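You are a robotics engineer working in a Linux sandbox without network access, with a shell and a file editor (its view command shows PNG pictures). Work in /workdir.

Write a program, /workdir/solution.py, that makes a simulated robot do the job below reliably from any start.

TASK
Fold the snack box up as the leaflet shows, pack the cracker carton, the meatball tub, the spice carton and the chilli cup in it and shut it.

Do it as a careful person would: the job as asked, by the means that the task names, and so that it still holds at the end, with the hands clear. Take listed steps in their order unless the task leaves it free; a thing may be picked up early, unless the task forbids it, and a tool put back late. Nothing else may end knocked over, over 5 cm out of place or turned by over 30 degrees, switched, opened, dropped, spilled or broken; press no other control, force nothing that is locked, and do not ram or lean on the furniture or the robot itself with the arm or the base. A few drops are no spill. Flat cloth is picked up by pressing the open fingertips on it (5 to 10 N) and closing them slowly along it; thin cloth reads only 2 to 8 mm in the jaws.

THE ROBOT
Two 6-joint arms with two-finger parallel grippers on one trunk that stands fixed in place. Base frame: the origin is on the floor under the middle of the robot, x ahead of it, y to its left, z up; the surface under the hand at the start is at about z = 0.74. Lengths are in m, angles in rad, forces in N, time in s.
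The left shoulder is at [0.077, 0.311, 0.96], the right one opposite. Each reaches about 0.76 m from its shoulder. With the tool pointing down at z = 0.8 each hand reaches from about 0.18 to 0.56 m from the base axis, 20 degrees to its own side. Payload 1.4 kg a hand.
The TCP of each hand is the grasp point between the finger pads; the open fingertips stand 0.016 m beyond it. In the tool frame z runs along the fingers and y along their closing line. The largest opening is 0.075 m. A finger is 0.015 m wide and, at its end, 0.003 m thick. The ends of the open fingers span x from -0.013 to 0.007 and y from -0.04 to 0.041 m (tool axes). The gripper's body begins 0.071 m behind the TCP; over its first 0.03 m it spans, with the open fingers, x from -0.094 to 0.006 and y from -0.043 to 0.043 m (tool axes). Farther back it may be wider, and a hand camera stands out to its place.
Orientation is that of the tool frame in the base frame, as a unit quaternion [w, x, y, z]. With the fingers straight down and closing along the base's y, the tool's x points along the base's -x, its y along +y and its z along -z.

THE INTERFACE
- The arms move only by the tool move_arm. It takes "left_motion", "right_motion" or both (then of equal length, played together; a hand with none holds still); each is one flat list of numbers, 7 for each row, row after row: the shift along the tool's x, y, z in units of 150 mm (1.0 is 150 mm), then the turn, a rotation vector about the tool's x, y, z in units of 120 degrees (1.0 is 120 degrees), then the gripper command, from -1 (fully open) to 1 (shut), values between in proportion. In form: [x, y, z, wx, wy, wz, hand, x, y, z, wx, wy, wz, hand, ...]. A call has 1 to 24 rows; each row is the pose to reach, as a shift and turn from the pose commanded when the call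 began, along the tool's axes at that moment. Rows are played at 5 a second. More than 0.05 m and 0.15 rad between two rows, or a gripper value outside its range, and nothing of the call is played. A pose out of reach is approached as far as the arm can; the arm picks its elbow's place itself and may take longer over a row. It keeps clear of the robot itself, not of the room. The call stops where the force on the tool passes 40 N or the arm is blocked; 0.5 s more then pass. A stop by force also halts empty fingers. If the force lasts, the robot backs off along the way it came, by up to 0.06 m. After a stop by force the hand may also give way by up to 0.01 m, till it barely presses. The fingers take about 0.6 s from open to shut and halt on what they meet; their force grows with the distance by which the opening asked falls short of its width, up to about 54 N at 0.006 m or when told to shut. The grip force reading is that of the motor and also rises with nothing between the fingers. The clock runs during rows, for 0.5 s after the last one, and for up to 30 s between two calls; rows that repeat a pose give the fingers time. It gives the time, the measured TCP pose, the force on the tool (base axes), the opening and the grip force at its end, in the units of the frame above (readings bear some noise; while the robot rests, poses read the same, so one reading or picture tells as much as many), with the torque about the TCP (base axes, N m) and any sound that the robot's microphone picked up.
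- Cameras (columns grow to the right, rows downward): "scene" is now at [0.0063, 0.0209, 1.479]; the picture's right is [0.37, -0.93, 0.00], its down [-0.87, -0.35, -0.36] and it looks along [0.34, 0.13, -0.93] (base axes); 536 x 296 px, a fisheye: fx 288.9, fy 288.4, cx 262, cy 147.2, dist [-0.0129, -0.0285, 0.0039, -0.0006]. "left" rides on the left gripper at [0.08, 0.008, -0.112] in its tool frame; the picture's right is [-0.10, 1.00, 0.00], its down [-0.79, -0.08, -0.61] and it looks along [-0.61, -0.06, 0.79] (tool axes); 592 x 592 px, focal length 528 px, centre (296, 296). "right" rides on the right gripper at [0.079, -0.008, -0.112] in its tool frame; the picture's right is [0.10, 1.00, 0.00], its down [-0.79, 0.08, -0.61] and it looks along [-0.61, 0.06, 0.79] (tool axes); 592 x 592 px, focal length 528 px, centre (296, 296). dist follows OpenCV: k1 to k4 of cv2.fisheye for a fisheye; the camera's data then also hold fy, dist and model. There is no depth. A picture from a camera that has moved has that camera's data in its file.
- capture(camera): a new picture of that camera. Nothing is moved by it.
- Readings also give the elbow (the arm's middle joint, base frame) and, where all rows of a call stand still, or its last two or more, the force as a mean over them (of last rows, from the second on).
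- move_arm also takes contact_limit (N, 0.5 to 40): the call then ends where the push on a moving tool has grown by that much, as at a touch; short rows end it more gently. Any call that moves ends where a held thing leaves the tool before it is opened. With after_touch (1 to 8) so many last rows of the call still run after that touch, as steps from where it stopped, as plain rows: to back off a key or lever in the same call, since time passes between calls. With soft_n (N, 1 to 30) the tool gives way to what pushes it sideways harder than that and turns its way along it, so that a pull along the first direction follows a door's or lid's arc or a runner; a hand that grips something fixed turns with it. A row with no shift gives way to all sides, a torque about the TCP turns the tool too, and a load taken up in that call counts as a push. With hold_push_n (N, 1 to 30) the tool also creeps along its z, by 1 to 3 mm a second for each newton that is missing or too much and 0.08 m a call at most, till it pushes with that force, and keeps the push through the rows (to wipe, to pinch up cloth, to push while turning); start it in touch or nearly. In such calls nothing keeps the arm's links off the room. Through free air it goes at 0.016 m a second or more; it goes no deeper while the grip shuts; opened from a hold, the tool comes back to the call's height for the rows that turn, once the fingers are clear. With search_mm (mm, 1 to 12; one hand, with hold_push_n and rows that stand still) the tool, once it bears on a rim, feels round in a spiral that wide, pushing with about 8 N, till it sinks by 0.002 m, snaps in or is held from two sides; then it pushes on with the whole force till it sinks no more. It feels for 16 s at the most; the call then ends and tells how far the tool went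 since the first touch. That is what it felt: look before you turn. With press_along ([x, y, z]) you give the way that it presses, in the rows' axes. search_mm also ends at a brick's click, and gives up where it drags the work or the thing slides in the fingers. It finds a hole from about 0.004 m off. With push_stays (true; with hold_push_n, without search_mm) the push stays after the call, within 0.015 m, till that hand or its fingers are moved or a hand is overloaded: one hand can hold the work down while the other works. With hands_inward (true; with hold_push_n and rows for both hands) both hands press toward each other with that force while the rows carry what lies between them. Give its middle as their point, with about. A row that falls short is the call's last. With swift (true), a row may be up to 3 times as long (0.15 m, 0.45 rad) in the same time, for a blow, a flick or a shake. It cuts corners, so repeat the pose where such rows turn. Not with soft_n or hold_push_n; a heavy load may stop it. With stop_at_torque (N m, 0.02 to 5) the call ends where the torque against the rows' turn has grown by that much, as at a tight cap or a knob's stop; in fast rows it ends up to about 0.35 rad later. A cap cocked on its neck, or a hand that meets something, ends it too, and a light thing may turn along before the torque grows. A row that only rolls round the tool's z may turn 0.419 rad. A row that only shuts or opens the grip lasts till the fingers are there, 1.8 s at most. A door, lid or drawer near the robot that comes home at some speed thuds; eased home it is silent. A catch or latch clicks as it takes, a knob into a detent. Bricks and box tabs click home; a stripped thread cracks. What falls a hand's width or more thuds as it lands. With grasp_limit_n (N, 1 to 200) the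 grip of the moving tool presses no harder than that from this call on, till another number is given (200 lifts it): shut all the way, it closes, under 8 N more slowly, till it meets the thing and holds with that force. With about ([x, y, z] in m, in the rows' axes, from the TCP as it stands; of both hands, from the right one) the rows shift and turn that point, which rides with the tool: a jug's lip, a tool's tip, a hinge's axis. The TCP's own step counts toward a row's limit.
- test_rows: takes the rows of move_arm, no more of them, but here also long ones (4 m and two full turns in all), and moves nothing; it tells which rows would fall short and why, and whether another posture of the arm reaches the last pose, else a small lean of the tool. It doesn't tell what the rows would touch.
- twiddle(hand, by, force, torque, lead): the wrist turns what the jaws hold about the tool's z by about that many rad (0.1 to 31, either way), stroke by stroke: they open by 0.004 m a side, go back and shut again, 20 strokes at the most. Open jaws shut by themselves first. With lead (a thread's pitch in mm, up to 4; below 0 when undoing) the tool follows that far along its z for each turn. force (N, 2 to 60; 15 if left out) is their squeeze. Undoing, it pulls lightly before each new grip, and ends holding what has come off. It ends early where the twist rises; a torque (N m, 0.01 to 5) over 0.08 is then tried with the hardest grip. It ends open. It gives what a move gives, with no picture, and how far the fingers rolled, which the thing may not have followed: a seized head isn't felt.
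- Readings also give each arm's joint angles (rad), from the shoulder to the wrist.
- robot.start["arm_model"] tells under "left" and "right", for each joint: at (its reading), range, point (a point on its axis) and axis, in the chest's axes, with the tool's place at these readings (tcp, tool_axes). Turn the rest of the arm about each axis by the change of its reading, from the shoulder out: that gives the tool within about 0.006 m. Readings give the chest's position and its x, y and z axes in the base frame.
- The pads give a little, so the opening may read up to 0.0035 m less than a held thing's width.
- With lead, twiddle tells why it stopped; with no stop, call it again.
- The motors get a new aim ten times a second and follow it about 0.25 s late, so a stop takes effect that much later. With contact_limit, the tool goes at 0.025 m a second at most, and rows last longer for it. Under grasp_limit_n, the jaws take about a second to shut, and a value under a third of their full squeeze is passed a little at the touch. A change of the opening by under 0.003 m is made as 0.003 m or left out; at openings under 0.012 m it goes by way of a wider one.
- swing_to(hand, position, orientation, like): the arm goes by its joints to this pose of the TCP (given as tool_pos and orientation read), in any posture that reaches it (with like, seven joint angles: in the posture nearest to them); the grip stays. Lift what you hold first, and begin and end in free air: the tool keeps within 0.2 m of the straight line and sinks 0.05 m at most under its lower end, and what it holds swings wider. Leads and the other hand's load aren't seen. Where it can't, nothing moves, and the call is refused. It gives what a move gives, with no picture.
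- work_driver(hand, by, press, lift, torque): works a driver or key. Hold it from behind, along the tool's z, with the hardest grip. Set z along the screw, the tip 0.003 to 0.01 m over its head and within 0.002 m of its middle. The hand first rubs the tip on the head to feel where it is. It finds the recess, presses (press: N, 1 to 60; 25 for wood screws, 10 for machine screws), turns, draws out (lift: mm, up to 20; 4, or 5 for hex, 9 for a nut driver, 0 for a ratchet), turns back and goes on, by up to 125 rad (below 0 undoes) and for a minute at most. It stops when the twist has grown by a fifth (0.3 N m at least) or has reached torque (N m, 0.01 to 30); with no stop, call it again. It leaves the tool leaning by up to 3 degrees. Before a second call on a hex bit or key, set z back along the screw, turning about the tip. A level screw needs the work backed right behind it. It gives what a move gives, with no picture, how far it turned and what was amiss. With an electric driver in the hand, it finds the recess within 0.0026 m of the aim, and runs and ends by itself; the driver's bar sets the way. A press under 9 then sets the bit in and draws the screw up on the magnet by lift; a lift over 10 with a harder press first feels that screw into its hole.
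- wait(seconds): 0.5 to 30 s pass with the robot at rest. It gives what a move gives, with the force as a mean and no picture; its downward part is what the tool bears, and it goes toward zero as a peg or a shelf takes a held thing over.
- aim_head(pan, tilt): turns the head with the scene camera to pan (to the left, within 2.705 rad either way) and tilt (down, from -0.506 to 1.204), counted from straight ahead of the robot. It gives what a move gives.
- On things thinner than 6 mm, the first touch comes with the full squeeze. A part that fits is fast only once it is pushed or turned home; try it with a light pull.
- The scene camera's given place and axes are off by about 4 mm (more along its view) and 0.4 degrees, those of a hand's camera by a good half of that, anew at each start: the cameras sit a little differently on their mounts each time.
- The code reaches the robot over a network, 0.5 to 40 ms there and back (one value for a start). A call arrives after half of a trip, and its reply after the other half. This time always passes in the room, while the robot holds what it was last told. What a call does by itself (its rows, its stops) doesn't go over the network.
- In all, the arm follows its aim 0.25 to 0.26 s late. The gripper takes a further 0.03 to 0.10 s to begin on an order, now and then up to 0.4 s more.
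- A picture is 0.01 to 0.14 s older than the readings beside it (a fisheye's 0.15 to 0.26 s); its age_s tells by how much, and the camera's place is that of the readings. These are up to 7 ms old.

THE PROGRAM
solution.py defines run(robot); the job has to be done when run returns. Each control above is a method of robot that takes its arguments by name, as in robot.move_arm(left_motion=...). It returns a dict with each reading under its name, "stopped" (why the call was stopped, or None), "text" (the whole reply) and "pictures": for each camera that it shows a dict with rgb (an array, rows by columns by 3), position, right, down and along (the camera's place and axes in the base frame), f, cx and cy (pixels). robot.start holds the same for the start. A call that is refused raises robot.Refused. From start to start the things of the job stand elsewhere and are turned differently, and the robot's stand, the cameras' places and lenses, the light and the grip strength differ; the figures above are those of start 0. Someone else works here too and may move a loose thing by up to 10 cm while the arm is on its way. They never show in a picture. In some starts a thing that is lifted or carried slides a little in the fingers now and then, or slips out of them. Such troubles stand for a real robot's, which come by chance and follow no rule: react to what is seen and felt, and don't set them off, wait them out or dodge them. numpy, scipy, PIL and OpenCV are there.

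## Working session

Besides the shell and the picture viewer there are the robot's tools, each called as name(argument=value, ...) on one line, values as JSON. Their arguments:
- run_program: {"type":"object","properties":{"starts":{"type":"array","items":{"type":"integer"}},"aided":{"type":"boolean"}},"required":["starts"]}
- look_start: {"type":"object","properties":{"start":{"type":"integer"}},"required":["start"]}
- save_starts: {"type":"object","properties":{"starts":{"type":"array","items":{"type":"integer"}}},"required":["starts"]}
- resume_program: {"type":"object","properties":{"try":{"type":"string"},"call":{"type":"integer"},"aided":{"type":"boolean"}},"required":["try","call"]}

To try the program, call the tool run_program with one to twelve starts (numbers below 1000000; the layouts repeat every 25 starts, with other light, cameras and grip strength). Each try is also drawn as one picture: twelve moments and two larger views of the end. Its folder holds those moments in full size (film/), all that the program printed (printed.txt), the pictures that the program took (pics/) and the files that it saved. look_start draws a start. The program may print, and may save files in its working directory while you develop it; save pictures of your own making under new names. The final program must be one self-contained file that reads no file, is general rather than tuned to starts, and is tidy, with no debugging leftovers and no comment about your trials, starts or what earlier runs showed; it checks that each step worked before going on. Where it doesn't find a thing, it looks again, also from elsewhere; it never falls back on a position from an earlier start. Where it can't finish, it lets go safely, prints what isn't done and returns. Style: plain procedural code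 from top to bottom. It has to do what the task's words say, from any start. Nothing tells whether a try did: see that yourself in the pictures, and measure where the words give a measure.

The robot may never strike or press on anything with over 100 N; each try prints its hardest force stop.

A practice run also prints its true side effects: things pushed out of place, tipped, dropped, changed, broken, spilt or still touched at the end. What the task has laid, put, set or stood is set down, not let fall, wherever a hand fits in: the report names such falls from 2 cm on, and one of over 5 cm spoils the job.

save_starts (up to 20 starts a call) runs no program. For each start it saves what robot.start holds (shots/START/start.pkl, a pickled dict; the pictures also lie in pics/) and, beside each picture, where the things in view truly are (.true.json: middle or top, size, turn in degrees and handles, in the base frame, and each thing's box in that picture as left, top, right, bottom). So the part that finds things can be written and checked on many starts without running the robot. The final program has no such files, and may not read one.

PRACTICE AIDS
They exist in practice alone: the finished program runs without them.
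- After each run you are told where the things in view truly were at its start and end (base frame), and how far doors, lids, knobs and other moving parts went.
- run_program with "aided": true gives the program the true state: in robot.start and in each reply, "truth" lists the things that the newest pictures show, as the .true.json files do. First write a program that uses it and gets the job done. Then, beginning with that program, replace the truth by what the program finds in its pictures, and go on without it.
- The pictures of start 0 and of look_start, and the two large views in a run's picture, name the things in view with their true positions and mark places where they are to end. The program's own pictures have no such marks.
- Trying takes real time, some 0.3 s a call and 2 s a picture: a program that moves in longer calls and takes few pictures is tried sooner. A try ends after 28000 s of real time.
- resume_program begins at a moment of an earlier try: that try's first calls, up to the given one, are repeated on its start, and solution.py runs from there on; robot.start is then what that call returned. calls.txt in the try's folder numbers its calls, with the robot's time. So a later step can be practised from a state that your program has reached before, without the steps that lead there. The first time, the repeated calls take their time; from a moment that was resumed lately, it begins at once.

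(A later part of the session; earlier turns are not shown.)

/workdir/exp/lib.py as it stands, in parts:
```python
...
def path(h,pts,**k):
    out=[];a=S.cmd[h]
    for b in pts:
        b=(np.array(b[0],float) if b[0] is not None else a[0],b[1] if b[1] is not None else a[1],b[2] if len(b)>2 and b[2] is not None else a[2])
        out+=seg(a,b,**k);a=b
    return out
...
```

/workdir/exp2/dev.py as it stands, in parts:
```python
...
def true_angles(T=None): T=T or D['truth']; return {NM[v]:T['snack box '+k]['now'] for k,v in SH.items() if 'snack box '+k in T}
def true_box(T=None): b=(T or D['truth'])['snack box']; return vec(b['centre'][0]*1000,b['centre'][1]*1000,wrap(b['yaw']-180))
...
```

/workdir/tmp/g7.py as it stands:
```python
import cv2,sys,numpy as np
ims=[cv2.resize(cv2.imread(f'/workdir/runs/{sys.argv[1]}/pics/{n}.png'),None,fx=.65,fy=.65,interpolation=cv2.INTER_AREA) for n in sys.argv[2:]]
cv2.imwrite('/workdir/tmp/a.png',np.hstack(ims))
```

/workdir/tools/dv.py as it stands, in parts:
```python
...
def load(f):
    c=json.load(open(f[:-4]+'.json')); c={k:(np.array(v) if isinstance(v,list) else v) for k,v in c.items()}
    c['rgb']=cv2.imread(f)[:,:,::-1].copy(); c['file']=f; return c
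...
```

run_program(starts=[9,23,18,5,15,8], aided=true)

```text
start 9: the program ran to its end; ended at 1869 s after 868 calls; force stops 0; side effects: none; picture: runs/106_start9/film.png
truly, at the start (base frame, m): snack box middle [0.341, -0.143, 0.741], turned -165.0 degrees; cracker carton middle [0.435, 0.145, 0.761], turned 178.0 degrees; snack box inside top [0.341, -0.145, 0.743], turned -165.0 degrees; meatball tub middle [0.502, 0.348, 0.762], turned 178.0 degrees; spice carton middle [0.498, 0.218, 0.76], turned 178.0 degrees; chilli cup middle [0.425, 0.285, 0.761], turned 178.0 degrees; goods board middle [0.464, 0.249, 0.746], turned 178.0 degrees; snack box front wall middle [0.313, -0.04, 0.741], turned to -0.0 degrees (shut 90.0, open 0.0); snack box wall top middle [0.306, -0.013, 0.741], turned to -0.0 degrees (shut 90.0, open 0.0); snack box inner wall middle [0.299, 0.013, 0.741], turned to 0.0 degrees (shut 90.0, open 0.0); snack box right front ear middle [0.201, -0.069, 0.741], turned to -0.0 degrees (shut 90.0, open 0.0); snack box right side middle [0.229, -0.173, 0.741], turned to 0.0 degrees (shut 90.0, open 0.0); snack box left front ear middle [0.425, -0.009, 0.741], turned to -0.0 degrees (shut 90.0, open 0.0); snack box left side middle [0.453, -0.113, 0.741], turned to 0.0 degrees (shut 90.0, open 0.0); snack box back wall middle [0.368, -0.246, 0.741], turned to -0.0 degrees (shut 90.0, open 0.0); snack box right back ear middle [0.256, -0.275, 0.741], turned to 0.0 degrees (shut 90.0, open 0.0)
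truly, at the end (base frame, m): snack box middle [0.379, -0.166, 0.741], turned -177.0 degrees; cracker carton middle [0.342, -0.2, 0.755], turned 93.0 degrees; snack box inside top [0.379, -0.168, 0.743], turned -177.0 degrees; meatball tub middle [0.502, 0.348, 0.762], turned 178.0 degrees; spice carton middle [0.498, 0.218, 0.76], turned 178.0 degrees; chilli cup middle [0.425, 0.285, 0.761], turned 178.0 degrees; goods board middle [0.464, 0.249, 0.746], turned 178.0 degrees; snack box lid flap middle [0.388, -0.339, 0.922], turned to 55.6 degrees (shut 90.0, open 0.0); snack box right lid wing middle [0.3, -0.309, 0.845], turned to 90.1 degrees (shut 90.0, open 0.0); snack box lid middle [0.387, -0.321, 0.835], turned to 39.4 degrees (shut 90.0, open 0.0); snack box left lid wing middle [0.473, -0.3, 0.845], turned to 90.5 degrees (shut 90.0, open 0.0)
truly, parts that move: snack box front wall turns from 90 (shut) to 0 (open) degrees: -0 at the start, -0.3 to 90.8 on the way, 89.5 at the end; snack box wall top turns from 90 (shut) to 0 (open) degrees: -0 at the start, -0.1 to 96.5 on the way, 82.3 at the end; snack box inner wall turns from 90 (shut) to 0 (open) degrees: 0 at the start, 0 to 106.9 on the way, 96.8 at the end; snack box right front ear turns from 90 (shut) to 0 (open) degrees: -0 at the start, -16.5 to 114.5 on the way, 89.6 at the end; snack box right side turns from 90 (shut) to 0 (open) degrees: 0 at the start, 0 to 144.6 on the way, 89.5 at the end; snack box left front ear turns from 90 (shut) to 0 (open) degrees: -0 at the start, -12.6 to 115.8 on the way, 89.6 at the end; snack box left side turns from 90 (shut) to 0 (open) degrees: 0 at the start, 0 to 143 on the way, 91.1 at the end; snack box back wall turns from 90 (shut) to 0 (open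) degrees: -0 at the start, -2.3 to 73.4 on the way, 27.7 at the end

start 23: the program ran to its end; ended at 937 s after 449 calls; force stops 0; side effects: none; picture: runs/106_start23/film.png
truly, at the start (base frame, m): snack box middle [0.412, -0.288, 0.741], turned 179.0 degrees; cracker carton middle [0.489, 0.187, 0.761], turned 2.0 degrees; snack box inside top [0.412, -0.289, 0.743], turned 179.0 degrees; meatball tub middle [0.436, -0.02, 0.762], turned 2.0 degrees; spice carton middle [0.432, 0.11, 0.76], turned 2.0 degrees; chilli cup middle [0.509, 0.048, 0.761], turned 2.0 degrees; snack box right front ear middle [0.299, -0.177, 0.741], turned to -0.0 degrees (shut 90.0, open 0.0); snack box right side middle [0.296, -0.285, 0.741], turned to 0.0 degrees (shut 90.0, open 0.0); snack box front wall middle [0.415, -0.182, 0.741], turned to -0.0 degrees (shut 90.0, open 0.0); snack box wall top middle [0.415, -0.154, 0.741], turned to -0.0 degrees (shut 90.0, open 0.0); snack box inner wall middle [0.416, -0.126, 0.741], turned to 0.0 degrees (shut 90.0, open 0.0); snack box right back ear middle [0.293, -0.391, 0.741], turned to 0.0 degrees (shut 90.0, open 0.0); snack box left front ear middle [0.531, -0.183, 0.741], turned to -0.0 degrees (shut 90.0, open 0.0); snack box back wall middle [0.409, -0.394, 0.741], turned to -0.0 degrees (shut 90.0, open 0.0); snack box left side middle [0.528, -0.291, 0.741], turned to 0.0 degrees (shut 90.0, open 0.0); goods board middle [0.468, 0.081, 0.746], turned 2.0 degrees
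truly, at the end (base frame, m): snack box middle [0.323, -0.305, 0.742], turned 172.0 degrees; cracker carton middle [0.489, 0.187, 0.761], turned 2.0 degrees; snack box inside top [0.322, -0.307, 0.743], turned 172.0 degrees; meatball tub middle [0.436, -0.02, 0.762], turned 2.0 degrees; spice carton middle [0.432, 0.11, 0.76], turned 2.0 degrees; chilli cup middle [0.509, 0.048, 0.761], turned 2.0 degrees; snack box lid flap middle [0.282, -0.606, 0.742], turned to 0.7 degrees (shut 90.0, open 0.0); snack box right lid wing middle [0.19, -0.499, 0.742], turned to 0.0 degrees (shut 90.0, open 0.0); snack box lid middle [0.295, -0.51, 0.741], turned to 0.0 degrees (shut 90.0, open 0.0); snack box right back ear middle [0.213, -0.397, 0.766], turned to -0.6 degrees (shut 90.0, open 0.0); snack box left lid wing middle [0.4, -0.528, 0.742], turned to 0.8 degrees (shut 90.0, open 0.0); snack box back wall middle [0.309, -0.41, 0.741], turned to -0.0 degrees (shut 90.0, open 0.0); snack box left back ear middle [0.422, -0.425, 0.751], turned to 0.5 degrees (shut 90.0, open 0.0); snack box right side middle [0.228, -0.292, 0.766], turned to 79.6 degrees (shut 90.0, open 0.0)
truly, parts that move: snack box right front ear turns from 90 (shut) to 0 (open) degrees: -0 at the start, -12.4 to 115.7 on the way, 75.5 at the end; snack box right side turns from 90 (shut) to 0 (open) degrees: 0 at the start, 0 to 142.8 on the way, 79.6 at the end; snack box front wall turns from 90 (shut) to 0 (open) degrees: -0 at the start, -0.2 to 0.7 on the way, 0.2 at the end; snack box wall top turns from 90 (shut) to 0 (open) degrees: -0 at the start, -0.2 to 1 on the way, -0.2 at the end; snack box inner wall turns from 90 (shut) to 0 (open) degrees: 0 at the start, -0.1 to 0.2 on the way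, -0.1 at the end; snack box right back ear turns from 90 (shut) to 0 (open) degrees: 0 at the start, -12.6 to 2.1 on the way, -0.6 at the end; snack box left front ear turns from 90 (shut) to 0 (open) degrees: -0 at the start, -12.3 to 115.8 on the way, 75.2 at the end; snack box back wall turns from 90 (shut) to 0 (open) degrees: -0 at the start, -2 to 0.1 on the way, -0 at the end

start 18: the program ran to its end; ended at 2195 s after 1064 calls; force stops 0; side effects: none; picture: runs/106_start18/film.png
truly, at the start (base frame, m): snack box middle [0.496, -0.228, 0.741], turned 167.0 degrees; cracker carton middle [0.488, 0.103, 0.761], turned 96.0 degrees; snack box inside top [0.495, -0.23, 0.743], turned 167.0 degrees; meatball tub middle [0.698, 0.064, 0.762], turned 96.0 degrees; spice carton middle [0.569, 0.051, 0.76], turned 96.0 degrees; chilli cup middle [0.626, 0.133, 0.761], turned 96.0 degrees; snack box right side middle [0.382, -0.203, 0.741], turned to 0.0 degrees (shut 90.0, open 0.0); snack box right front ear middle [0.406, -0.098, 0.741], turned to -0.0 degrees (shut 90.0, open 0.0); snack box right back ear middle [0.36, -0.307, 0.741], turned to 0.0 degrees (shut 90.0, open 0.0); snack box front wall middle [0.519, -0.125, 0.741], turned to -0.0 degrees (shut 90.0, open 0.0); snack box wall top middle [0.525, -0.098, 0.741], turned to -0.0 degrees (shut 90.0, open 0.0); snack box back wall middle [0.473, -0.332, 0.741], turned to -0.0 degrees (shut 90.0, open 0.0); snack box inner wall middle [0.531, -0.071, 0.741], turned to 0.0 degrees (shut 90.0, open 0.0); snack box right lid wing middle [0.347, -0.411, 0.741], turned to 0.0 degrees (shut 90.0, open 0.0); snack box left side middle [0.609, -0.254, 0.741], turned to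 0.0 degrees (shut 90.0, open 0.0); snack box lid middle [0.451, -0.431, 0.741], turned to 0.0 degrees (shut 90.0, open 0.0)
truly, at the end (base frame, m): snack box middle [0.383, -0.145, 0.741], turned -175.0 degrees; cracker carton middle [0.348, -0.179, 0.755], turned 95.0 degrees; snack box inside top [0.384, -0.146, 0.743], turned -175.0 degrees; meatball tub middle [0.423, -0.178, 0.756], turned 79.0 degrees; spice carton middle [0.421, -0.112, 0.754], turned 5.0 degrees; chilli cup middle [0.343, -0.117, 0.755], turned 37.0 degrees; snack box right back ear middle [0.327, -0.228, 0.766], turned to 89.5 degrees (shut 90.0, open 0.0)
truly, parts that move: snack box right side turns from 90 (shut) to 0 (open) degrees: 0 at the start, 0 to 144.2 on the way, 89.7 at the end; snack box right front ear turns from 90 (shut) to 0 (open) degrees: -0 at the start, -15.2 to 114.3 on the way, 89.6 at the end; snack box right back ear turns from 90 (shut) to 0 (open) degrees: 0 at the start, -15.4 to 172 on the way, 89.5 at the end; snack box front wall turns from 90 (shut) to 0 (open) degrees: -0 at the start, -1.6 to 90.8 on the way, 89.4 at the end; snack box wall top turns from 90 (shut) to 0 (open) degrees: -0 at the start, -0.2 to 97 on the way, 86.5 at the end; snack box back wall turns from 90 (shut) to 0 (open) degrees: -0 at the start, -2.2 to 90.5 on the way, 87.6 at the end; snack box inner wall turns from 90 (shut) to 0 (open) degrees: 0 at the start, 0 to 110.1 on the way, 92.7 at the end; snack box right lid wing turns from 90 (shut) to 0 (open) degrees: 0 at the start, -0.1 to 171.6 on the way, 89.3 at the end

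start 5: the program ran to its end; ended at 1881 s after 895 calls; force stops 0; side effects: none; picture: runs/106_start5/film.png
truly, at the start (base frame, m): snack box middle [0.527, -0.183, 0.741], turned 151.0 degrees; cracker carton middle [0.509, 0.14, 0.761], turned 173.0 degrees; snack box inside top [0.527, -0.184, 0.743], turned 151.0 degrees; meatball tub middle [0.593, 0.336, 0.762], turned 173.0 degrees; spice carton middle [0.578, 0.207, 0.76], turned 173.0 degrees; chilli cup middle [0.511, 0.281, 0.761], turned 173.0 degrees; snack box right side middle [0.426, -0.127, 0.741], turned to 0.0 degrees (shut 90.0, open 0.0); snack box right back ear middle [0.375, -0.219, 0.741], turned to 0.0 degrees (shut 90.0, open 0.0); snack box right front ear middle [0.478, -0.033, 0.741], turned to -0.0 degrees (shut 90.0, open 0.0); snack box right lid wing middle [0.333, -0.316, 0.741], turned to 0.0 degrees (shut 90.0, open 0.0); snack box back wall middle [0.476, -0.276, 0.741], turned to -0.0 degrees (shut 90.0, open 0.0); snack box front wall middle [0.579, -0.09, 0.741], turned to -0.0 degrees (shut 90.0, open 0.0); snack box wall top middle [0.592, -0.065, 0.741], turned to -0.0 degrees (shut 90.0, open 0.0); snack box inner wall middle [0.606, -0.041, 0.741], turned to 0.0 degrees (shut 90.0, open 0.0); snack box lid middle [0.427, -0.364, 0.741], turned to 0.0 degrees (shut 90.0, open 0.0); snack box left side middle [0.629, -0.239, 0.741], turned to 0.0 degrees (shut 90.0, open 0.0)
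truly, at the end (base frame, m): snack box middle [0.376, -0.155, 0.741], turned -176.0 degrees; cracker carton middle [0.337, -0.182, 0.755], turned 94.0 degrees; snack box inside top [0.376, -0.157, 0.743], turned -176.0 degrees; meatball tub middle [0.413, -0.183, 0.756], turned 64.0 degrees; spice carton middle [0.413, -0.12, 0.754], turned 94.0 degrees; chilli cup middle [0.334, -0.126, 0.755], turned 156.0 degrees; snack box right back ear middle [0.317, -0.237, 0.766], turned to 89.5 degrees (shut 90.0, open 0.0)
truly, parts that move: snack box right side turns from 90 (shut) to 0 (open) degrees: 0 at the start, 0 to 140.7 on the way, 89.7 at the end; snack box right back ear turns from 90 (shut) to 0 (open) degrees: 0 at the start, -8.4 to 172 on the way, 89.5 at the end; snack box right front ear turns from 90 (shut) to 0 (open) degrees: -0 at the start, -8.4 to 115.3 on the way, 89.6 at the end; snack box right lid wing turns from 90 (shut) to 0 (open) degrees: 0 at the start, -1.1 to 172 on the way, 89.5 at the end; snack box back wall turns from 90 (shut) to 0 (open) degrees: -0 at the start, -2.5 to 90.5 on the way, 87.6 at the end; snack box front wall turns from 90 (shut) to 0 (open) degrees: -0 at the start, -1.8 to 90.6 on the way, 89.4 at the end; snack box wall top turns from 90 (shut) to 0 (open) degrees: -0 at the start, -0.3 to 97.9 on the way, 84.8 at the end; snack box inner wall turns from 90 (shut) to 0 (open) degrees: 0 at the start, -0.1 to 108.6 on the way, 94.3 at the end

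start 15: the program ran to its end; ended at 1846 s after 885 calls; force stops 0; side effects: none; picture: runs/106_start15/film.png
truly, at the start (base frame, m): snack box middle [0.413, -0.307, 0.741], turned 157.0 degrees; cracker carton middle [0.474, -0.013, 0.761], turned -169.0 degrees; snack box inside top [0.412, -0.308, 0.743], turned 157.0 degrees; meatball tub middle [0.495, 0.199, 0.762], turned -169.0 degrees; spice carton middle [0.519, 0.072, 0.76], turned -169.0 degrees; chilli cup middle [0.433, 0.122, 0.761], turned -169.0 degrees; snack box right side middle [0.306, -0.262, 0.741], turned to 0.0 degrees (shut 90.0, open 0.0); snack box right front ear middle [0.348, -0.163, 0.741], turned to -0.0 degrees (shut 90.0, open 0.0); snack box right back ear middle [0.265, -0.359, 0.741], turned to 0.0 degrees (shut 90.0, open 0.0); snack box front wall middle [0.454, -0.209, 0.741], turned to -0.0 degrees (shut 90.0, open 0.0); snack box wall top middle [0.465, -0.183, 0.741], turned to -0.0 degrees (shut 90.0, open 0.0); snack box inner wall middle [0.476, -0.158, 0.741], turned to 0.0 degrees (shut 90.0, open 0.0); snack box back wall middle [0.372, -0.405, 0.741], turned to -0.0 degrees (shut 90.0, open 0.0); snack box left side middle [0.52, -0.352, 0.741], turned to 0.0 degrees (shut 90.0, open 0.0); snack box right lid wing middle [0.234, -0.46, 0.741], turned to 0.0 degrees (shut 90.0, open 0.0); snack box left front ear middle [0.562, -0.253, 0.741], turned to -0.0 degrees (shut 90.0, open 0.0)
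truly, at the end (base frame, m): snack box middle [0.375, -0.171, 0.741], turned -177.0 degrees; cracker carton middle [0.337, -0.204, 0.755], turned 93.0 degrees; snack box inside top [0.375, -0.172, 0.743], turned -177.0 degrees; meatball tub middle [0.413, -0.203, 0.756], turned 126.0 degrees; spice carton middle [0.412, -0.14, 0.754], turned 93.0 degrees; chilli cup middle [0.335, -0.142, 0.755], turned 142.0 degrees; snack box right back ear middle [0.315, -0.252, 0.766], turned to 89.4 degrees (shut 90.0, open 0.0); snack box back wall middle [0.379, -0.253, 0.766], turned to 87.3 degrees (shut 90.0, open 0.0)
truly, parts that move: snack box right side turns from 90 (shut) to 0 (open) degrees: 0 at the start, 0 to 142.6 on the way, 89 at the end; snack box right front ear turns from 90 (shut) to 0 (open) degrees: -0 at the start, -11.8 to 115.6 on the way, 89.6 at the end; snack box right back ear turns from 90 (shut) to 0 (open) degrees: 0 at the start, -11.9 to 172 on the way, 89.4 at the end; snack box front wall turns from 90 (shut) to 0 (open) degrees: -0 at the start, -0.2 to 90.6 on the way, 89.5 at the end; snack box wall top turns from 90 (shut) to 0 (open) degrees: -0 at the start, -0.1 to 96.6 on the way, 85 at the end; snack box inner wall turns from 90 (shut) to 0 (open) degrees: 0 at the start, 0 to 110.7 on the way, 95.3 at the end; snack box back wall turns from 90 (shut) to 0 (open) degrees: -0 at the start, -2 to 90.6 on the way, 87.3 at the end; snack box left side turns from 90 (shut) to 0 (open) degrees: 0 at the start, -0.1 to 142.6 on the way, 89 at the end

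start 8: the program ran to its end; ended at 1856 s after 896 calls; force stops 0; side effects: none; picture: runs/106_start8/film.png
truly, at the start (base frame, m): snack box middle [0.458, -0.253, 0.741], turned -170.0 degrees; cracker carton middle [0.439, 0.182, 0.761], turned 70.0 degrees; snack box inside top [0.458, -0.255, 0.743], turned -170.0 degrees; meatball tub middle [0.611, 0.056, 0.762], turned 70.0 degrees; spice carton middle [0.489, 0.1, 0.76], turned 70.0 degrees; chilli cup middle [0.575, 0.148, 0.761], turned 70.0 degrees; snack box right front ear middle [0.324, -0.168, 0.741], turned to -0.0 degrees (shut 90.0, open 0.0); snack box right side middle [0.343, -0.274, 0.741], turned to 0.0 degrees (shut 90.0, open 0.0); snack box wall top middle [0.434, -0.121, 0.741], turned to -0.0 degrees (shut 90.0, open 0.0); snack box front wall middle [0.439, -0.149, 0.741], turned to -0.0 degrees (shut 90.0, open 0.0); snack box inner wall middle [0.429, -0.094, 0.741], turned to -0.0 degrees (shut 90.0, open 0.0); snack box right back ear middle [0.362, -0.378, 0.741], turned to 0.0 degrees (shut 90.0, open 0.0); goods board middle [0.529, 0.123, 0.746], turned 70.0 degrees; snack box left front ear middle [0.553, -0.127, 0.741], turned to -0.0 degrees (shut 90.0, open 0.0); snack box back wall middle [0.477, -0.358, 0.741], turned to -0.0 degrees (shut 90.0, open 0.0); snack box left side middle [0.572, -0.232, 0.741], turned to 0.0 degrees (shut 90.0, open 0.0)
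truly, at the end (base frame, m): snack box middle [0.371, -0.148, 0.741], turned -176.0 degrees; cracker carton middle [0.331, -0.18, 0.755], turned -86.0 degrees; snack box inside top [0.371, -0.15, 0.743], turned -176.0 degrees; meatball tub middle [0.408, -0.181, 0.756], turned 21.0 degrees; spice carton middle [0.408, -0.118, 0.754], turned 4.0 degrees; chilli cup middle [0.329, -0.118, 0.755], turned 22.0 degrees; snack box right back ear middle [0.312, -0.23, 0.766], turned to 89.5 degrees (shut 90.0, open 0.0)
truly, parts that move: snack box right front ear turns from 90 (shut) to 0 (open) degrees: -0 at the start, -13.7 to 115.6 on the way, 89.6 at the end; snack box right side turns from 90 (shut) to 0 (open) degrees: 0 at the start, 0 to 143.3 on the way, 89.7 at the end; snack box wall top turns from 90 (shut) to 0 (open) degrees: -0 at the start, -0.6 to 97.5 on the way, 82.8 at the end; snack box front wall turns from 90 (shut) to 0 (open) degrees: -0 at the start, -2.3 to 90.7 on the way, 89.5 at the end; snack box inner wall turns from 90 (shut) to 0 (open) degrees: -0 at the start, -0.3 to 107.9 on the way, 96.3 at the end; snack box right back ear turns from 90 (shut) to 0 (open) degrees: 0 at the start, -13.9 to 172 on the way, 89.5 at the end; snack box left front ear turns from 90 (shut) to 0 (open) degrees: -0 at the start, -12.6 to 115.8 on the way, 89.6 at the end; snack box back wall turns from 90 (shut) to 0 (open) degrees: -0 at the start, -2.1 to 90.6 on the way, 87.6 at the end
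```

```bash
cd /workdir && python3 tools/ls2.py 106 9,23 100 | cut -c1-3000; for s in 18 5 15 8; do echo == $s; grep -E "Trying|>>|CHEAT|LOOK|cover|Stopped|The box|END|FAIL" runs/106_start$s/log.txt | grep -v "heard: click" | cut -c1-200; done
```

```text
== start9
112 lift_side near Sn19 ; 147 r_side near Sn80 Efn-5 Ebn-5 ; 173 carry @375 -243 y0 ; 189 lift_side far Sf22 ; 220 r_side far Sf80 ; 247 t_fear far Eff76 ; 272 t_fear near Efn76 ; 298 r_fwall Sn76 FW44 WT3 ; 325 carry @374 -208 y0 ; 341 roll_fwall ; Sn89 Eff90 Efn90 Sf89 FW90 WT81 IW98 ERR{Efn: -13, Eff: -12} ; 405 t_bear far Ebf75 ; 432 fl_bear far Ebf92 ; 453 t_bear near Ebn76 ; 478 fl_bear near Ebn93 ; 500 r_bwall BW29 ; 518 r_lid BW32 L40 ; 545 carry @378 -205 y-17 ; 565 t_wing far Wf54 ; 596 fl_wing far Wf91 ; 620 carry @426 -198 y-3 ; 640 t_wing near L37 Wn54 ; 669 fl_wing near Wn90 ; 694 carry @429 -194 y-3 ; 715 t_flap BW28 L40 LF56 ; 743 carry @379 -166 y3 ; 767 sight cra 0.66 z9 t0 err [-3.3 -1.2 0.4] ; 786 sight mea 0.42 z9 t0 ; T: meatball tub is not where it was ;  ; 800 sight mea 0.64 z9 t0 err [-3.5 -4.6 0. ] ; 803 sight mea 0.45 z9 t0 ; T: meatball tub is not where it was ;  ERR{LF: 8} ; 816 sight mea 0.64 z9 t0 err [-3.5 -5.4 0. ] ; 819 sight mea 0.44 z9 t0 ; T: meatball tub is not where it was ;  ERR{LF: 7} ; 832 sight mea 0.65 z9 t0 err [-3.5 -5.4 0. ] ; 835 sight mea 0.44 z9 t0 ; T: meatball tub is not where it was ;  ; 849 sight mea 0.67 z9 t0 err [-2.7 -5.4 0. ] ; 852 sight mea 0.44 z9 t0 ; T: meatball tub is not where it was ;  ERR{LF: 8} ; Stopped because the meatball tub is not in the box - not done: packing the goods, shutting it ; END @379 -166 y3
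== start23
110 lift_side near Sn20 ; 145 r_side near Sn80 ; 172 carry @375 -302 y0 ; 188 lift_side far Sf22 ; 220 r_side far Sf80 ; 247 t_fear far Eff76 ; 272 t_fear near Efn76 ; 298 r_fwall ; >> 309 r_fwall:117 (right hand): the held thing left the tool ; Sf22 ERR{Sf: 36} ; 328 carry [ 380. -299. 0.] ; >> 332 bring_to:51>carry:161>take:148 right hand out of reach, approached as far as the arm can: row 1 (row 1: the arm would meet the robots body; ; Trying again:  ;  ; 345 carry [ 380. -299. 0.] ; >> 349 bring_to:51>carry:161>take:148 right hand out of reach, approached as far as the arm can: row 1 (row 1: the arm would meet the robots body; ; Trying again:  ;  ; 362 carry [ 380. -299. 0.] ; >> 366 bring_to:51>carry:161>take:148 right hand out of reach, approached as far as the arm can: row 1 (row 1: the arm would meet the robots body; ; Trying again:  ;  ; 379 carry [ 380. -299. 0.] ; >> 383 bring_to:51>carry:161>take:148 right hand out of reach, approached as far as the arm can: row 1 (row 1: the arm would meet the robots body; ; Trying again:  ;  ; 396 carry [ 380. -299. 0.] ; >> 400 bring_to:51>carry:161>take:148 right hand out of reach, approached as far as the arm can: row 1 (row 1: the arm would meet the robots body; ; Trying again:  ;  ; 413 carry [ 380. -299. 0.] ; >> 417 bring_to:51>carry:161>take:148 right hand out of reach, approached as far as the arm can: row 1 (row 1: the arm would meet the robots body; ; Trying again:  ;  ERR{Wn: 8} ; 430 carry [ 380. -299. 0.] ; >> 434 bring_to:51>carry:161>take:148 right hand out of reach, approached as far as the arm can: row 1 (row 1: the arm would meet the robots body; ; Trying again:  ;  ; Stopped because the box could not be moved to where it can be worked on - not done: folding it up, packing the goods, shutting it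 ; END @323 -305 y-8
== 18
# 147 raise_side near Trying again: the jaws did not catch the near side
# 196 raise_side near Trying again: the jaws did not catch the near side
  >> 257 raise_side:41 stopped in row 17 (right hand): the held thing left the tool; the commanded pose is now the measured one
Trying again: the jaws did not catch the near side
1063 cover 0.921
The box is folded, packed and shut.
END 1064 t=2190 real 2029s Sf=92 Sn=90 Eff=90 Efn=90 FW=89 WT=86 IW=93 Ebf=90 Ebn=90 BW=88 L=95 Wf=90 Wn=89 LF=85 box 383 -145 y5 z0 t0
== 5
894 cover 0.919
The box is folded, packed and shut.
END 895 t=1876 real 1715s Sf=90 Sn=90 Eff=90 Efn=90 FW=89 WT=85 IW=94 Ebf=89 Ebn=90 BW=88 L=95 Wf=90 Wn=90 LF=85 box 376 -155 y4 z0 t0
== 15
884 cover 0.921
The box is folded, packed and shut.
END 885 t=1841 real 1721s Sf=89 Sn=89 Eff=90 Efn=90 FW=90 WT=85 IW=95 Ebf=89 Ebn=89 BW=87 L=91 Wf=90 Wn=90 LF=88 box 375 -171 y3 z0 t0
== 8
895 cover 0.917
The box is folded, packed and shut.
END 896 t=1850 real 1704s Sf=90 Sn=90 Eff=90 Efn=90 FW=90 WT=83 IW=96 Ebf=90 Ebn=90 BW=88 L=95 Wf=90 Wn=90 LF=85 box 371 -148 y4 z0 t0
```

```bash
cd /workdir && python3 tools/lv.py 106 23 298 318 Sf,Eff,FW lr | cut -c1-170; python3 tools/lv.py 106 9 305 312 Sf,Eff,FW lr | cut -c1-170; python3 tools/ls2.py 106 18 0 330 | cut -c1-900;  python3 tools/lv.py 106 18 155 162 Sn r | cut -c1-120; python3 tools/lv.py 106 18 204 210 Sn r | cut -c1-120;  python3 tools/lv.py 106 18 253 260 Sn r | cut -c1-120
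```

```text
299 110>set_jaws: |r -150 -309 240 (-1 -1 0) F 0.2 0.3 0.2 w33.3 g0 | Sf=80 Eff=76 FW=-0 b 364 -306 -4
300 110>swing:110 |r 103 -68 68 (-1 -1 2) F -0.0 0.3 -0.1 w30.4 g0 | Sf=80 Eff=76 FW=-0 b 364 -306 -4
302 110>take:148 |r 95 -50 25 (-1 -0 0) F 0.0 -0.0 0.1 w30.4 g0 | Sf=80 Eff=76 FW=-0 b 364 -306 -4
303 110>take:150 |r 97 -50 26 (1 0 1) F -0.1 0.0 -0.2 w2.0 g54 | Sf=79 Eff=76 FW=0 b 365 -306 -4
304 112>raise_fro |r 96 -54 53 (0 -0 -2) F -0.4 -0.5 1.4 w2.0 g32 | Sf=76 Eff=76 FW=0 b 358 -308 -4
307 115>raise_fro |l 0 207 19 (0 2 -1) F -0.1 -0.2 -0.3 w0.0 g40 | Sf=76 Eff=76 FW=0 b 357 -308 -3
308 116>raise_fro |l -0 168 11 (-0 2 -1) F 0.1 -0.2 -0.5 w0.0 g41 | Sf=76 Eff=76 FW=0 b 357 -309 -3
309 117>raise_fro |r 102 -57 8 w0.0 g41 | Sf=2 Eff=75 FW=0 b 329 -305 -6
312 117>raise_fro |r 99 -62 5 (5 -12 -21) F -1.3 0.2 -7.2 w0.0 g42 | Sf=1 Eff=75 FW=0 b 327 -306 -8
313 124>raise_fro |l -2 61 81 (-2 -10 6) F -0.2 0.4 0.4 w0.0 g40 |r 99 -62 5 (5 -12 -21) F -1.2 1.0 -7.2 w0.0 g42 | Sf=1 Eff=75 FW=0 b 327 -306 -8
314 125>shove:351 |l -1 61 82 (-1 -10 7) F 0.1 -0.3 -0.3 w0.0 g41 |r 99 -62 5 (5 -12 -21) F -1.2 1.0 -7.2 w0.0 g42 | Sf=1 Eff=75 FW=0 b 327 -306 -8
315 126>raise_fro |l -1 134 50 (-1 -1 -3) F -0.2 0.8 1.0 w0.0 g41 | Sf=1 Eff=75 FW=0 b 327 -306 -8
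316 127>raise_fro |l -1 174 64 (-1 -1 -1) F -0.3 0.7 0.7 w0.0 g40 | Sf=1 Eff=75 FW=0 b 327 -306 -8
317 129>let_go:70 |r 99 -63 7 (0 -1 2) F 0.2 0.6 -0.6 w0.0 g42 | Sf=1 Eff=75 FW=0 b 327 -306 -8
318 129>let_go:73 |r 101 -62 7 (2 -1 2) F -0.2 0.3 -0.6 w20.1 g0 | Sf=2 Eff=75 FW=0 b 324 -305 -8
307 115>raise_fro |l -3 207 17 (-3 2 -3) F 0.6 -0.6 -0.1 w0.0 g41 | Sf=77 Eff=76 FW=0 b 373 -248 -1
308 116>raise_fro |l -2 169 8 (-2 3 -4) F -0.3 0.2 0.3 w0.0 g41 | Sf=77 Eff=76 FW=-0 b 373 -248 -1
309 117>raise_fro |r 94 -54 24 (0 -4 -1) F 0.1 0.8 -14.2 w2.1 g53 | Sf=84 Eff=76 FW=9 b 373 -248 -1
310 124>raise_fro |l 0 72 76 (0 1 2) F 0.6 -2.9 -1.4 w0.0 g41 |r 94 -53 24 (-0 -3 -1) F -0.0 1.4 -13.7 w2.1 g53 | Sf=84 Eff=91 FW=91 b 373 -248 -1
311 125>shove:351 |l 0 72 76 (0 1 2) F 0.3 -2.8 -1.1 w0.0 g41 |r 94 -53 24 (0 -3 -2) F -0.0 1.4 -13.7 w2.1 g53 | Sf=84 Eff=93 FW=91 b 373 -248 -1
312 126>raise_fro |l 0 135 50 (0 0 -3) F -0.3 0.5 1.0 w0.0 g41 | Sf=84 Eff=82 FW=48 b 373 -248 -1
== start18
6 survey edge 288 board low -10 leaflet [ 645.8 -562. ] [ 704.2 -146. ] box [ 486.4 -231. -12.8] box 496 -228 y-13 z0 t0 ; 36 slide @478 -246 y1 ; 111 lift_side near Sn15 ; 147 r_side near T: jaws did not catch the near side ;  ; 173 slide @475 -244 y1 ; 196 r_side near T: jaws did not catch the near side ;  ; 222 slide @473 -244 y0 ; 245 r_side near ; >> 257 r_side:41 (right hand): the held thing left the tool ; T: jaws did not catch the near side ;  ; 274 r_side near Sn80 Efn-3 Ebn-4 ; 301 carry @390 -246 y0 ; 317 lift_side far Sf22
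155 36>press:31 |r -126 -41 60 (-1 -1 -0) F -0.1 -0.3 0.3 w45.4 g0 | Sn=15 b 479 -246 1
156 36>press:32 |r -126 -41 60 (-1 -1 -0) F -0.1 -0.3 0.3 w45.4 g0 | Sn=15 b 479 -246 1
157 37>raise_sid |r -148 -40 14 (-1 -0 -0) F -0.1 -0.0 0.7 w45.4 g0 | Sn=15 b 479 -246 1
158 38>raise_sid |r -136 -40 2 (2 -0 -1) F 1.3 -0.1 0.2 w45.4 g1 | Sn=14 b 479 -246 1
159 41>raise_sid |r -75 -47 47 (23 -7 7) F 0.0 0.8 0.3 w0.0 g39 | Sn=14 b 499 -243 8
160 27>let_go:70 |r -75 -47 47 (23 -7 7) F 0.0 0.8 0.3 w0.0 g38 | Sn=14 b 498 -243 8
161 27>let_go:74 |r -75 -47 47 (23 -7 7) F 0.0 0.8 0.3 w0.0 g38 | Sn=14 b 498 -242 8
162 27>let_go:70 |r -76 -46 48 (-1 1 1) F -0.1 -0.2 0.2 w0.0 g38 | Sn=14 b 498 -242 8
204 36>press:31 |r -127 -39 60 (-2 1 -0) F 0.3 -0.0 -0.3 w44.5 g0 | Sn=15 b 475 -244 1
205 36>press:32 |r -127 -39 60 (-2 1 -0) F 0.3 -0.0 -0.3 w44.5 g0 | Sn=15 b 475 -244 1
206 37>raise_sid |r -150 -41 15 (-3 -1 1) F 0.1 -0.0 0.4 w44.5 g0 | Sn=15 b 475 -244 1
207 38>raise_sid |r -136 -40 4 (2 -0 2) F 1.3 0.0 -0.3 w44.5 g1 | Sn=15 b 475 -244 1
208 41>raise_sid |r -76 -47 47 (23 -7 7) F 0.1 1.0 0.5 w0.0 g39 | Sn=14 b 494 -240 8
209 27>let_go:70 |r -76 -47 47 (23 -7 7) F 0.0 1.0 0.6 w0.0 g39 | Sn=14 b 494 -241 8
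210 27>let_go:74 |r -76 -47 47 (23 -7 7) F 0.0 1.0 0.6 w0.0 g39 | Sn=14 b 494 -241 8
253 36>press:31 |r -127 -39 58 (-2 1 -2) F -0.5 -0.6 2.9 w43.7 g0 | Sn=15 b 473 -244 0
254 36>press:32 |r -127 -39 58 (-2 1 -2) F -0.5 -0.6 2.8 w43.7 g0 | Sn=15 b 473 -244 0
255 37>raise_sid |r -148 -41 14 (-1 -1 -0) F 0.2 0.1 -0.3 w43.7 g0 | Sn=15 b 473 -244 0
256 38>raise_sid |r -135 -42 3 (2 -2 1) F 1.1 0.1 0.5 w44.0 g1 | Sn=15 b 473 -244 0
257 41>raise_sid |r -80 -46 45 w0.0 g7 | Sn=15 b 492 -242 7
260 41>raise_sid |r -81 -41 44 (17 -1 4) F 0.1 -0.5 2.0 w0.0 g7 | Sn=15 b 492 -241 7
```

```bash
cd /workdir && ls runs/106_start9/pics | grep left.png | sort -V | tail -4 | tr '\n' ' '; python3 tmp/g7.py 106_start9 $(ls runs/106_start9/pics | grep left.png | sort -V | tail -3 | sed 's/.png//')
```

```text
870_left.png 884_left.png 887_left.png 901_left.png 
```

View /workdir/tmp/a.png

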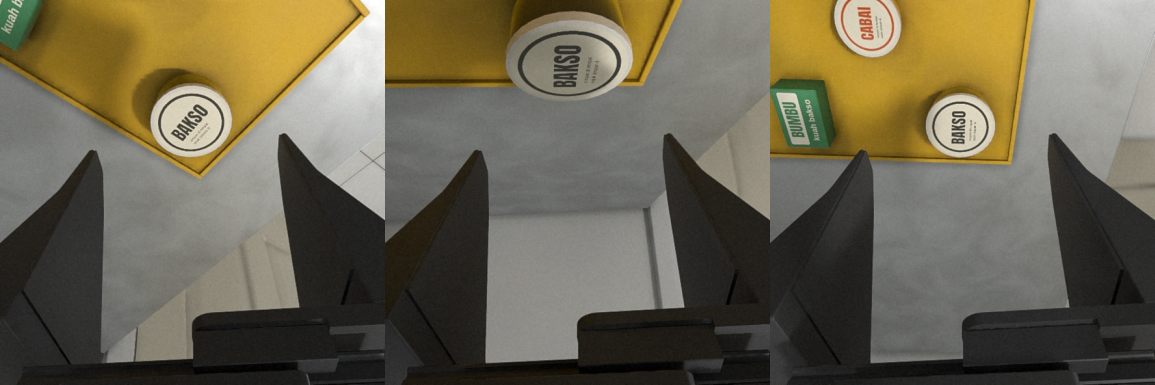

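```bash
cd /workdir && python3 - <<'E'
import pickle,glob,sys,os
os.environ['DRY']='1'; sys.path[:0]=['/workdir/exp2']
from dev import *
for d in sorted(glob.glob('runs/10[0-6]_start*')):
    try: L=pickle.load(open(d+'/log.pkl','rb'))
    except: continue
    E=[e for e in L if e['where'].startswith('raise_front_wall') and 'hands' in e and 'right' in e['moved'] and 'arrive' not in e['where']][1:4]
    if len(E)==3: print(d[5:],' | '.join('w%.1f g%.0f Sf%.0f x%.0f tilt%s z%.0f'%(*e['hands']['right'][3:],true_angles(e['truth'])['far side'],true_box(e['truth'])[0],e['truth']['snack box']['tilt'],e['truth']['snack box']['centre'][2]*1000-741) for e in E))
E
grep -h " sight " runs/10[246]_start*/log.txt | awk '{print $3,$4}' | sort | awk '{a[$1]=a[$1]" "$2} END{for(k in a) print k a[k]}'
```

```text
102_start0 w2.3 g44 Sf80 x362 tilt0 z1 | w2.3 g33 Sf76 x362 tilt6 z25 | w2.3 g33 Sf85 x361 tilt2 z4
102_start15 w2.1 g51 Sf80 x362 tilt0 z1 | w2.1 g51 Sf76 x363 tilt6 z27 | w2.1 g51 Sf86 x361 tilt2 z4
102_start18 w2.2 g52 Sf80 x376 tilt0 z1 | w2.2 g51 Sf74 x376 tilt8 z19 | w2.2 g51 Sf84 x376 tilt0 z1
102_start23 w2.3 g33 Sf79 x367 tilt0 z0 | w2.3 g32 Sf75 x366 tilt6 z24 | w2.3 g33 Sf85 x366 tilt2 z3
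102_start5 w2.3 g36 Sf80 x370 tilt0 z1 | w2.3 g36 Sf72 x370 tilt8 z18 | w2.3 g36 Sf84 x371 tilt0 z1
102_start8 w2.2 g52 Sf80 x369 tilt0 z1 | w2.2 g52 Sf72 x366 tilt8 z19 | w2.2 g52 Sf85 x369 tilt0 z1
104_start1 w2.2 g37 Sf80 x372 tilt0 z1 | w2.2 g37 Sf76 x371 tilt5 z24 | w2.2 g37 Sf85 x371 tilt2 z3
106_start15 w2.1 g51 Sf79 x365 tilt0 z1 | w2.1 g51 Sf76 x369 tilt6 z27 | w2.1 g51 Sf84 x366 tilt0 z1
106_start18 w2.2 g51 Sf79 x384 tilt0 z1 | w2.2 g51 Sf72 x383 tilt8 z22 | w2.2 g51 Sf84 x382 tilt0 z1
106_start23 w2.0 g54 Sf79 x365 tilt0 z1 | w2.0 g32 Sf76 x358 tilt1 z2 | w0.0 g41 Sf2 x329 tilt0 z1
106_start5 w2.3 g37 Sf78 x370 tilt0 z1 | w2.2 g37 Sf72 x370 tilt8 z18 | w2.2 g37 Sf84 x370 tilt0 z1
106_start8 w2.2 g42 Sf80 x369 tilt0 z1 | w2.2 g41 Sf72 x366 tilt8 z18 | w2.2 g42 Sf84 x367 tilt0 z1
106_start9 w2.1 g53 Sf80 x372 tilt0 z1 | w2.1 g53 Sf78 x373 tilt5 z23 | w2.1 g53 Sf84 x373 tilt1 z1
mea 0.42 0.44 0.44 0.44 0.45 0.62 0.64 0.64 0.65 0.66 0.67 0.69 0.69 0.70 0.71 0.71 0.73 0.74 0.75 0.75 0.75 0.75 0.76 0.77 0.77 0.78 0.79 0.80 0.80 0.80 0.81 0.82 0.82 0.82 0.82 0.83 0.83 0.83 0.83 0.83 0.83 0.83 0.84 0.85 0.85 0.86 0.86 0.86 0.87 0.87 0.88
chi 0.79 0.79 0.79 0.79 0.80 0.81 0.81 0.81 0.82 0.82 0.82 0.82 0.82 0.83 0.83 0.84 0.84 0.84 0.85 0.85 0.85 0.85 0.85 0.85 0.85 0.86 0.86 0.86 0.86 0.86 0.86 0.86 0.86 0.86 0.86 0.87 0.87 0.87 0.87 0.89
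cra 0.40 0.45 0.48 0.53 0.53 0.59 0.61 0.62 0.64 0.66 0.71 0.73 0.76 0.76 0.77 0.77 0.77 0.77 0.78 0.78 0.78 0.79 0.79 0.80 0.80 0.81 0.81 0.81 0.83 0.84 0.86 0.86 0.87 0.87 0.87 0.88 0.88 0.88 0.88 0.88 0.88 0.88 0.89 0.89 0.89 0.89 0.90 0.90
spi 0.45 0.49 0.50 0.61 0.70 0.71 0.72 0.73 0.74 0.74 0.74 0.75 0.75 0.75 0.76 0.76 0.76 0.76 0.76 0.76 0.77 0.77 0.80 0.80 0.82 0.82 0.83 0.83 0.84 0.84 0.84 0.85 0.85 0.86 0.86 0.86 0.87 0.87 0.87 0.87 0.87 0.87 0.88
```

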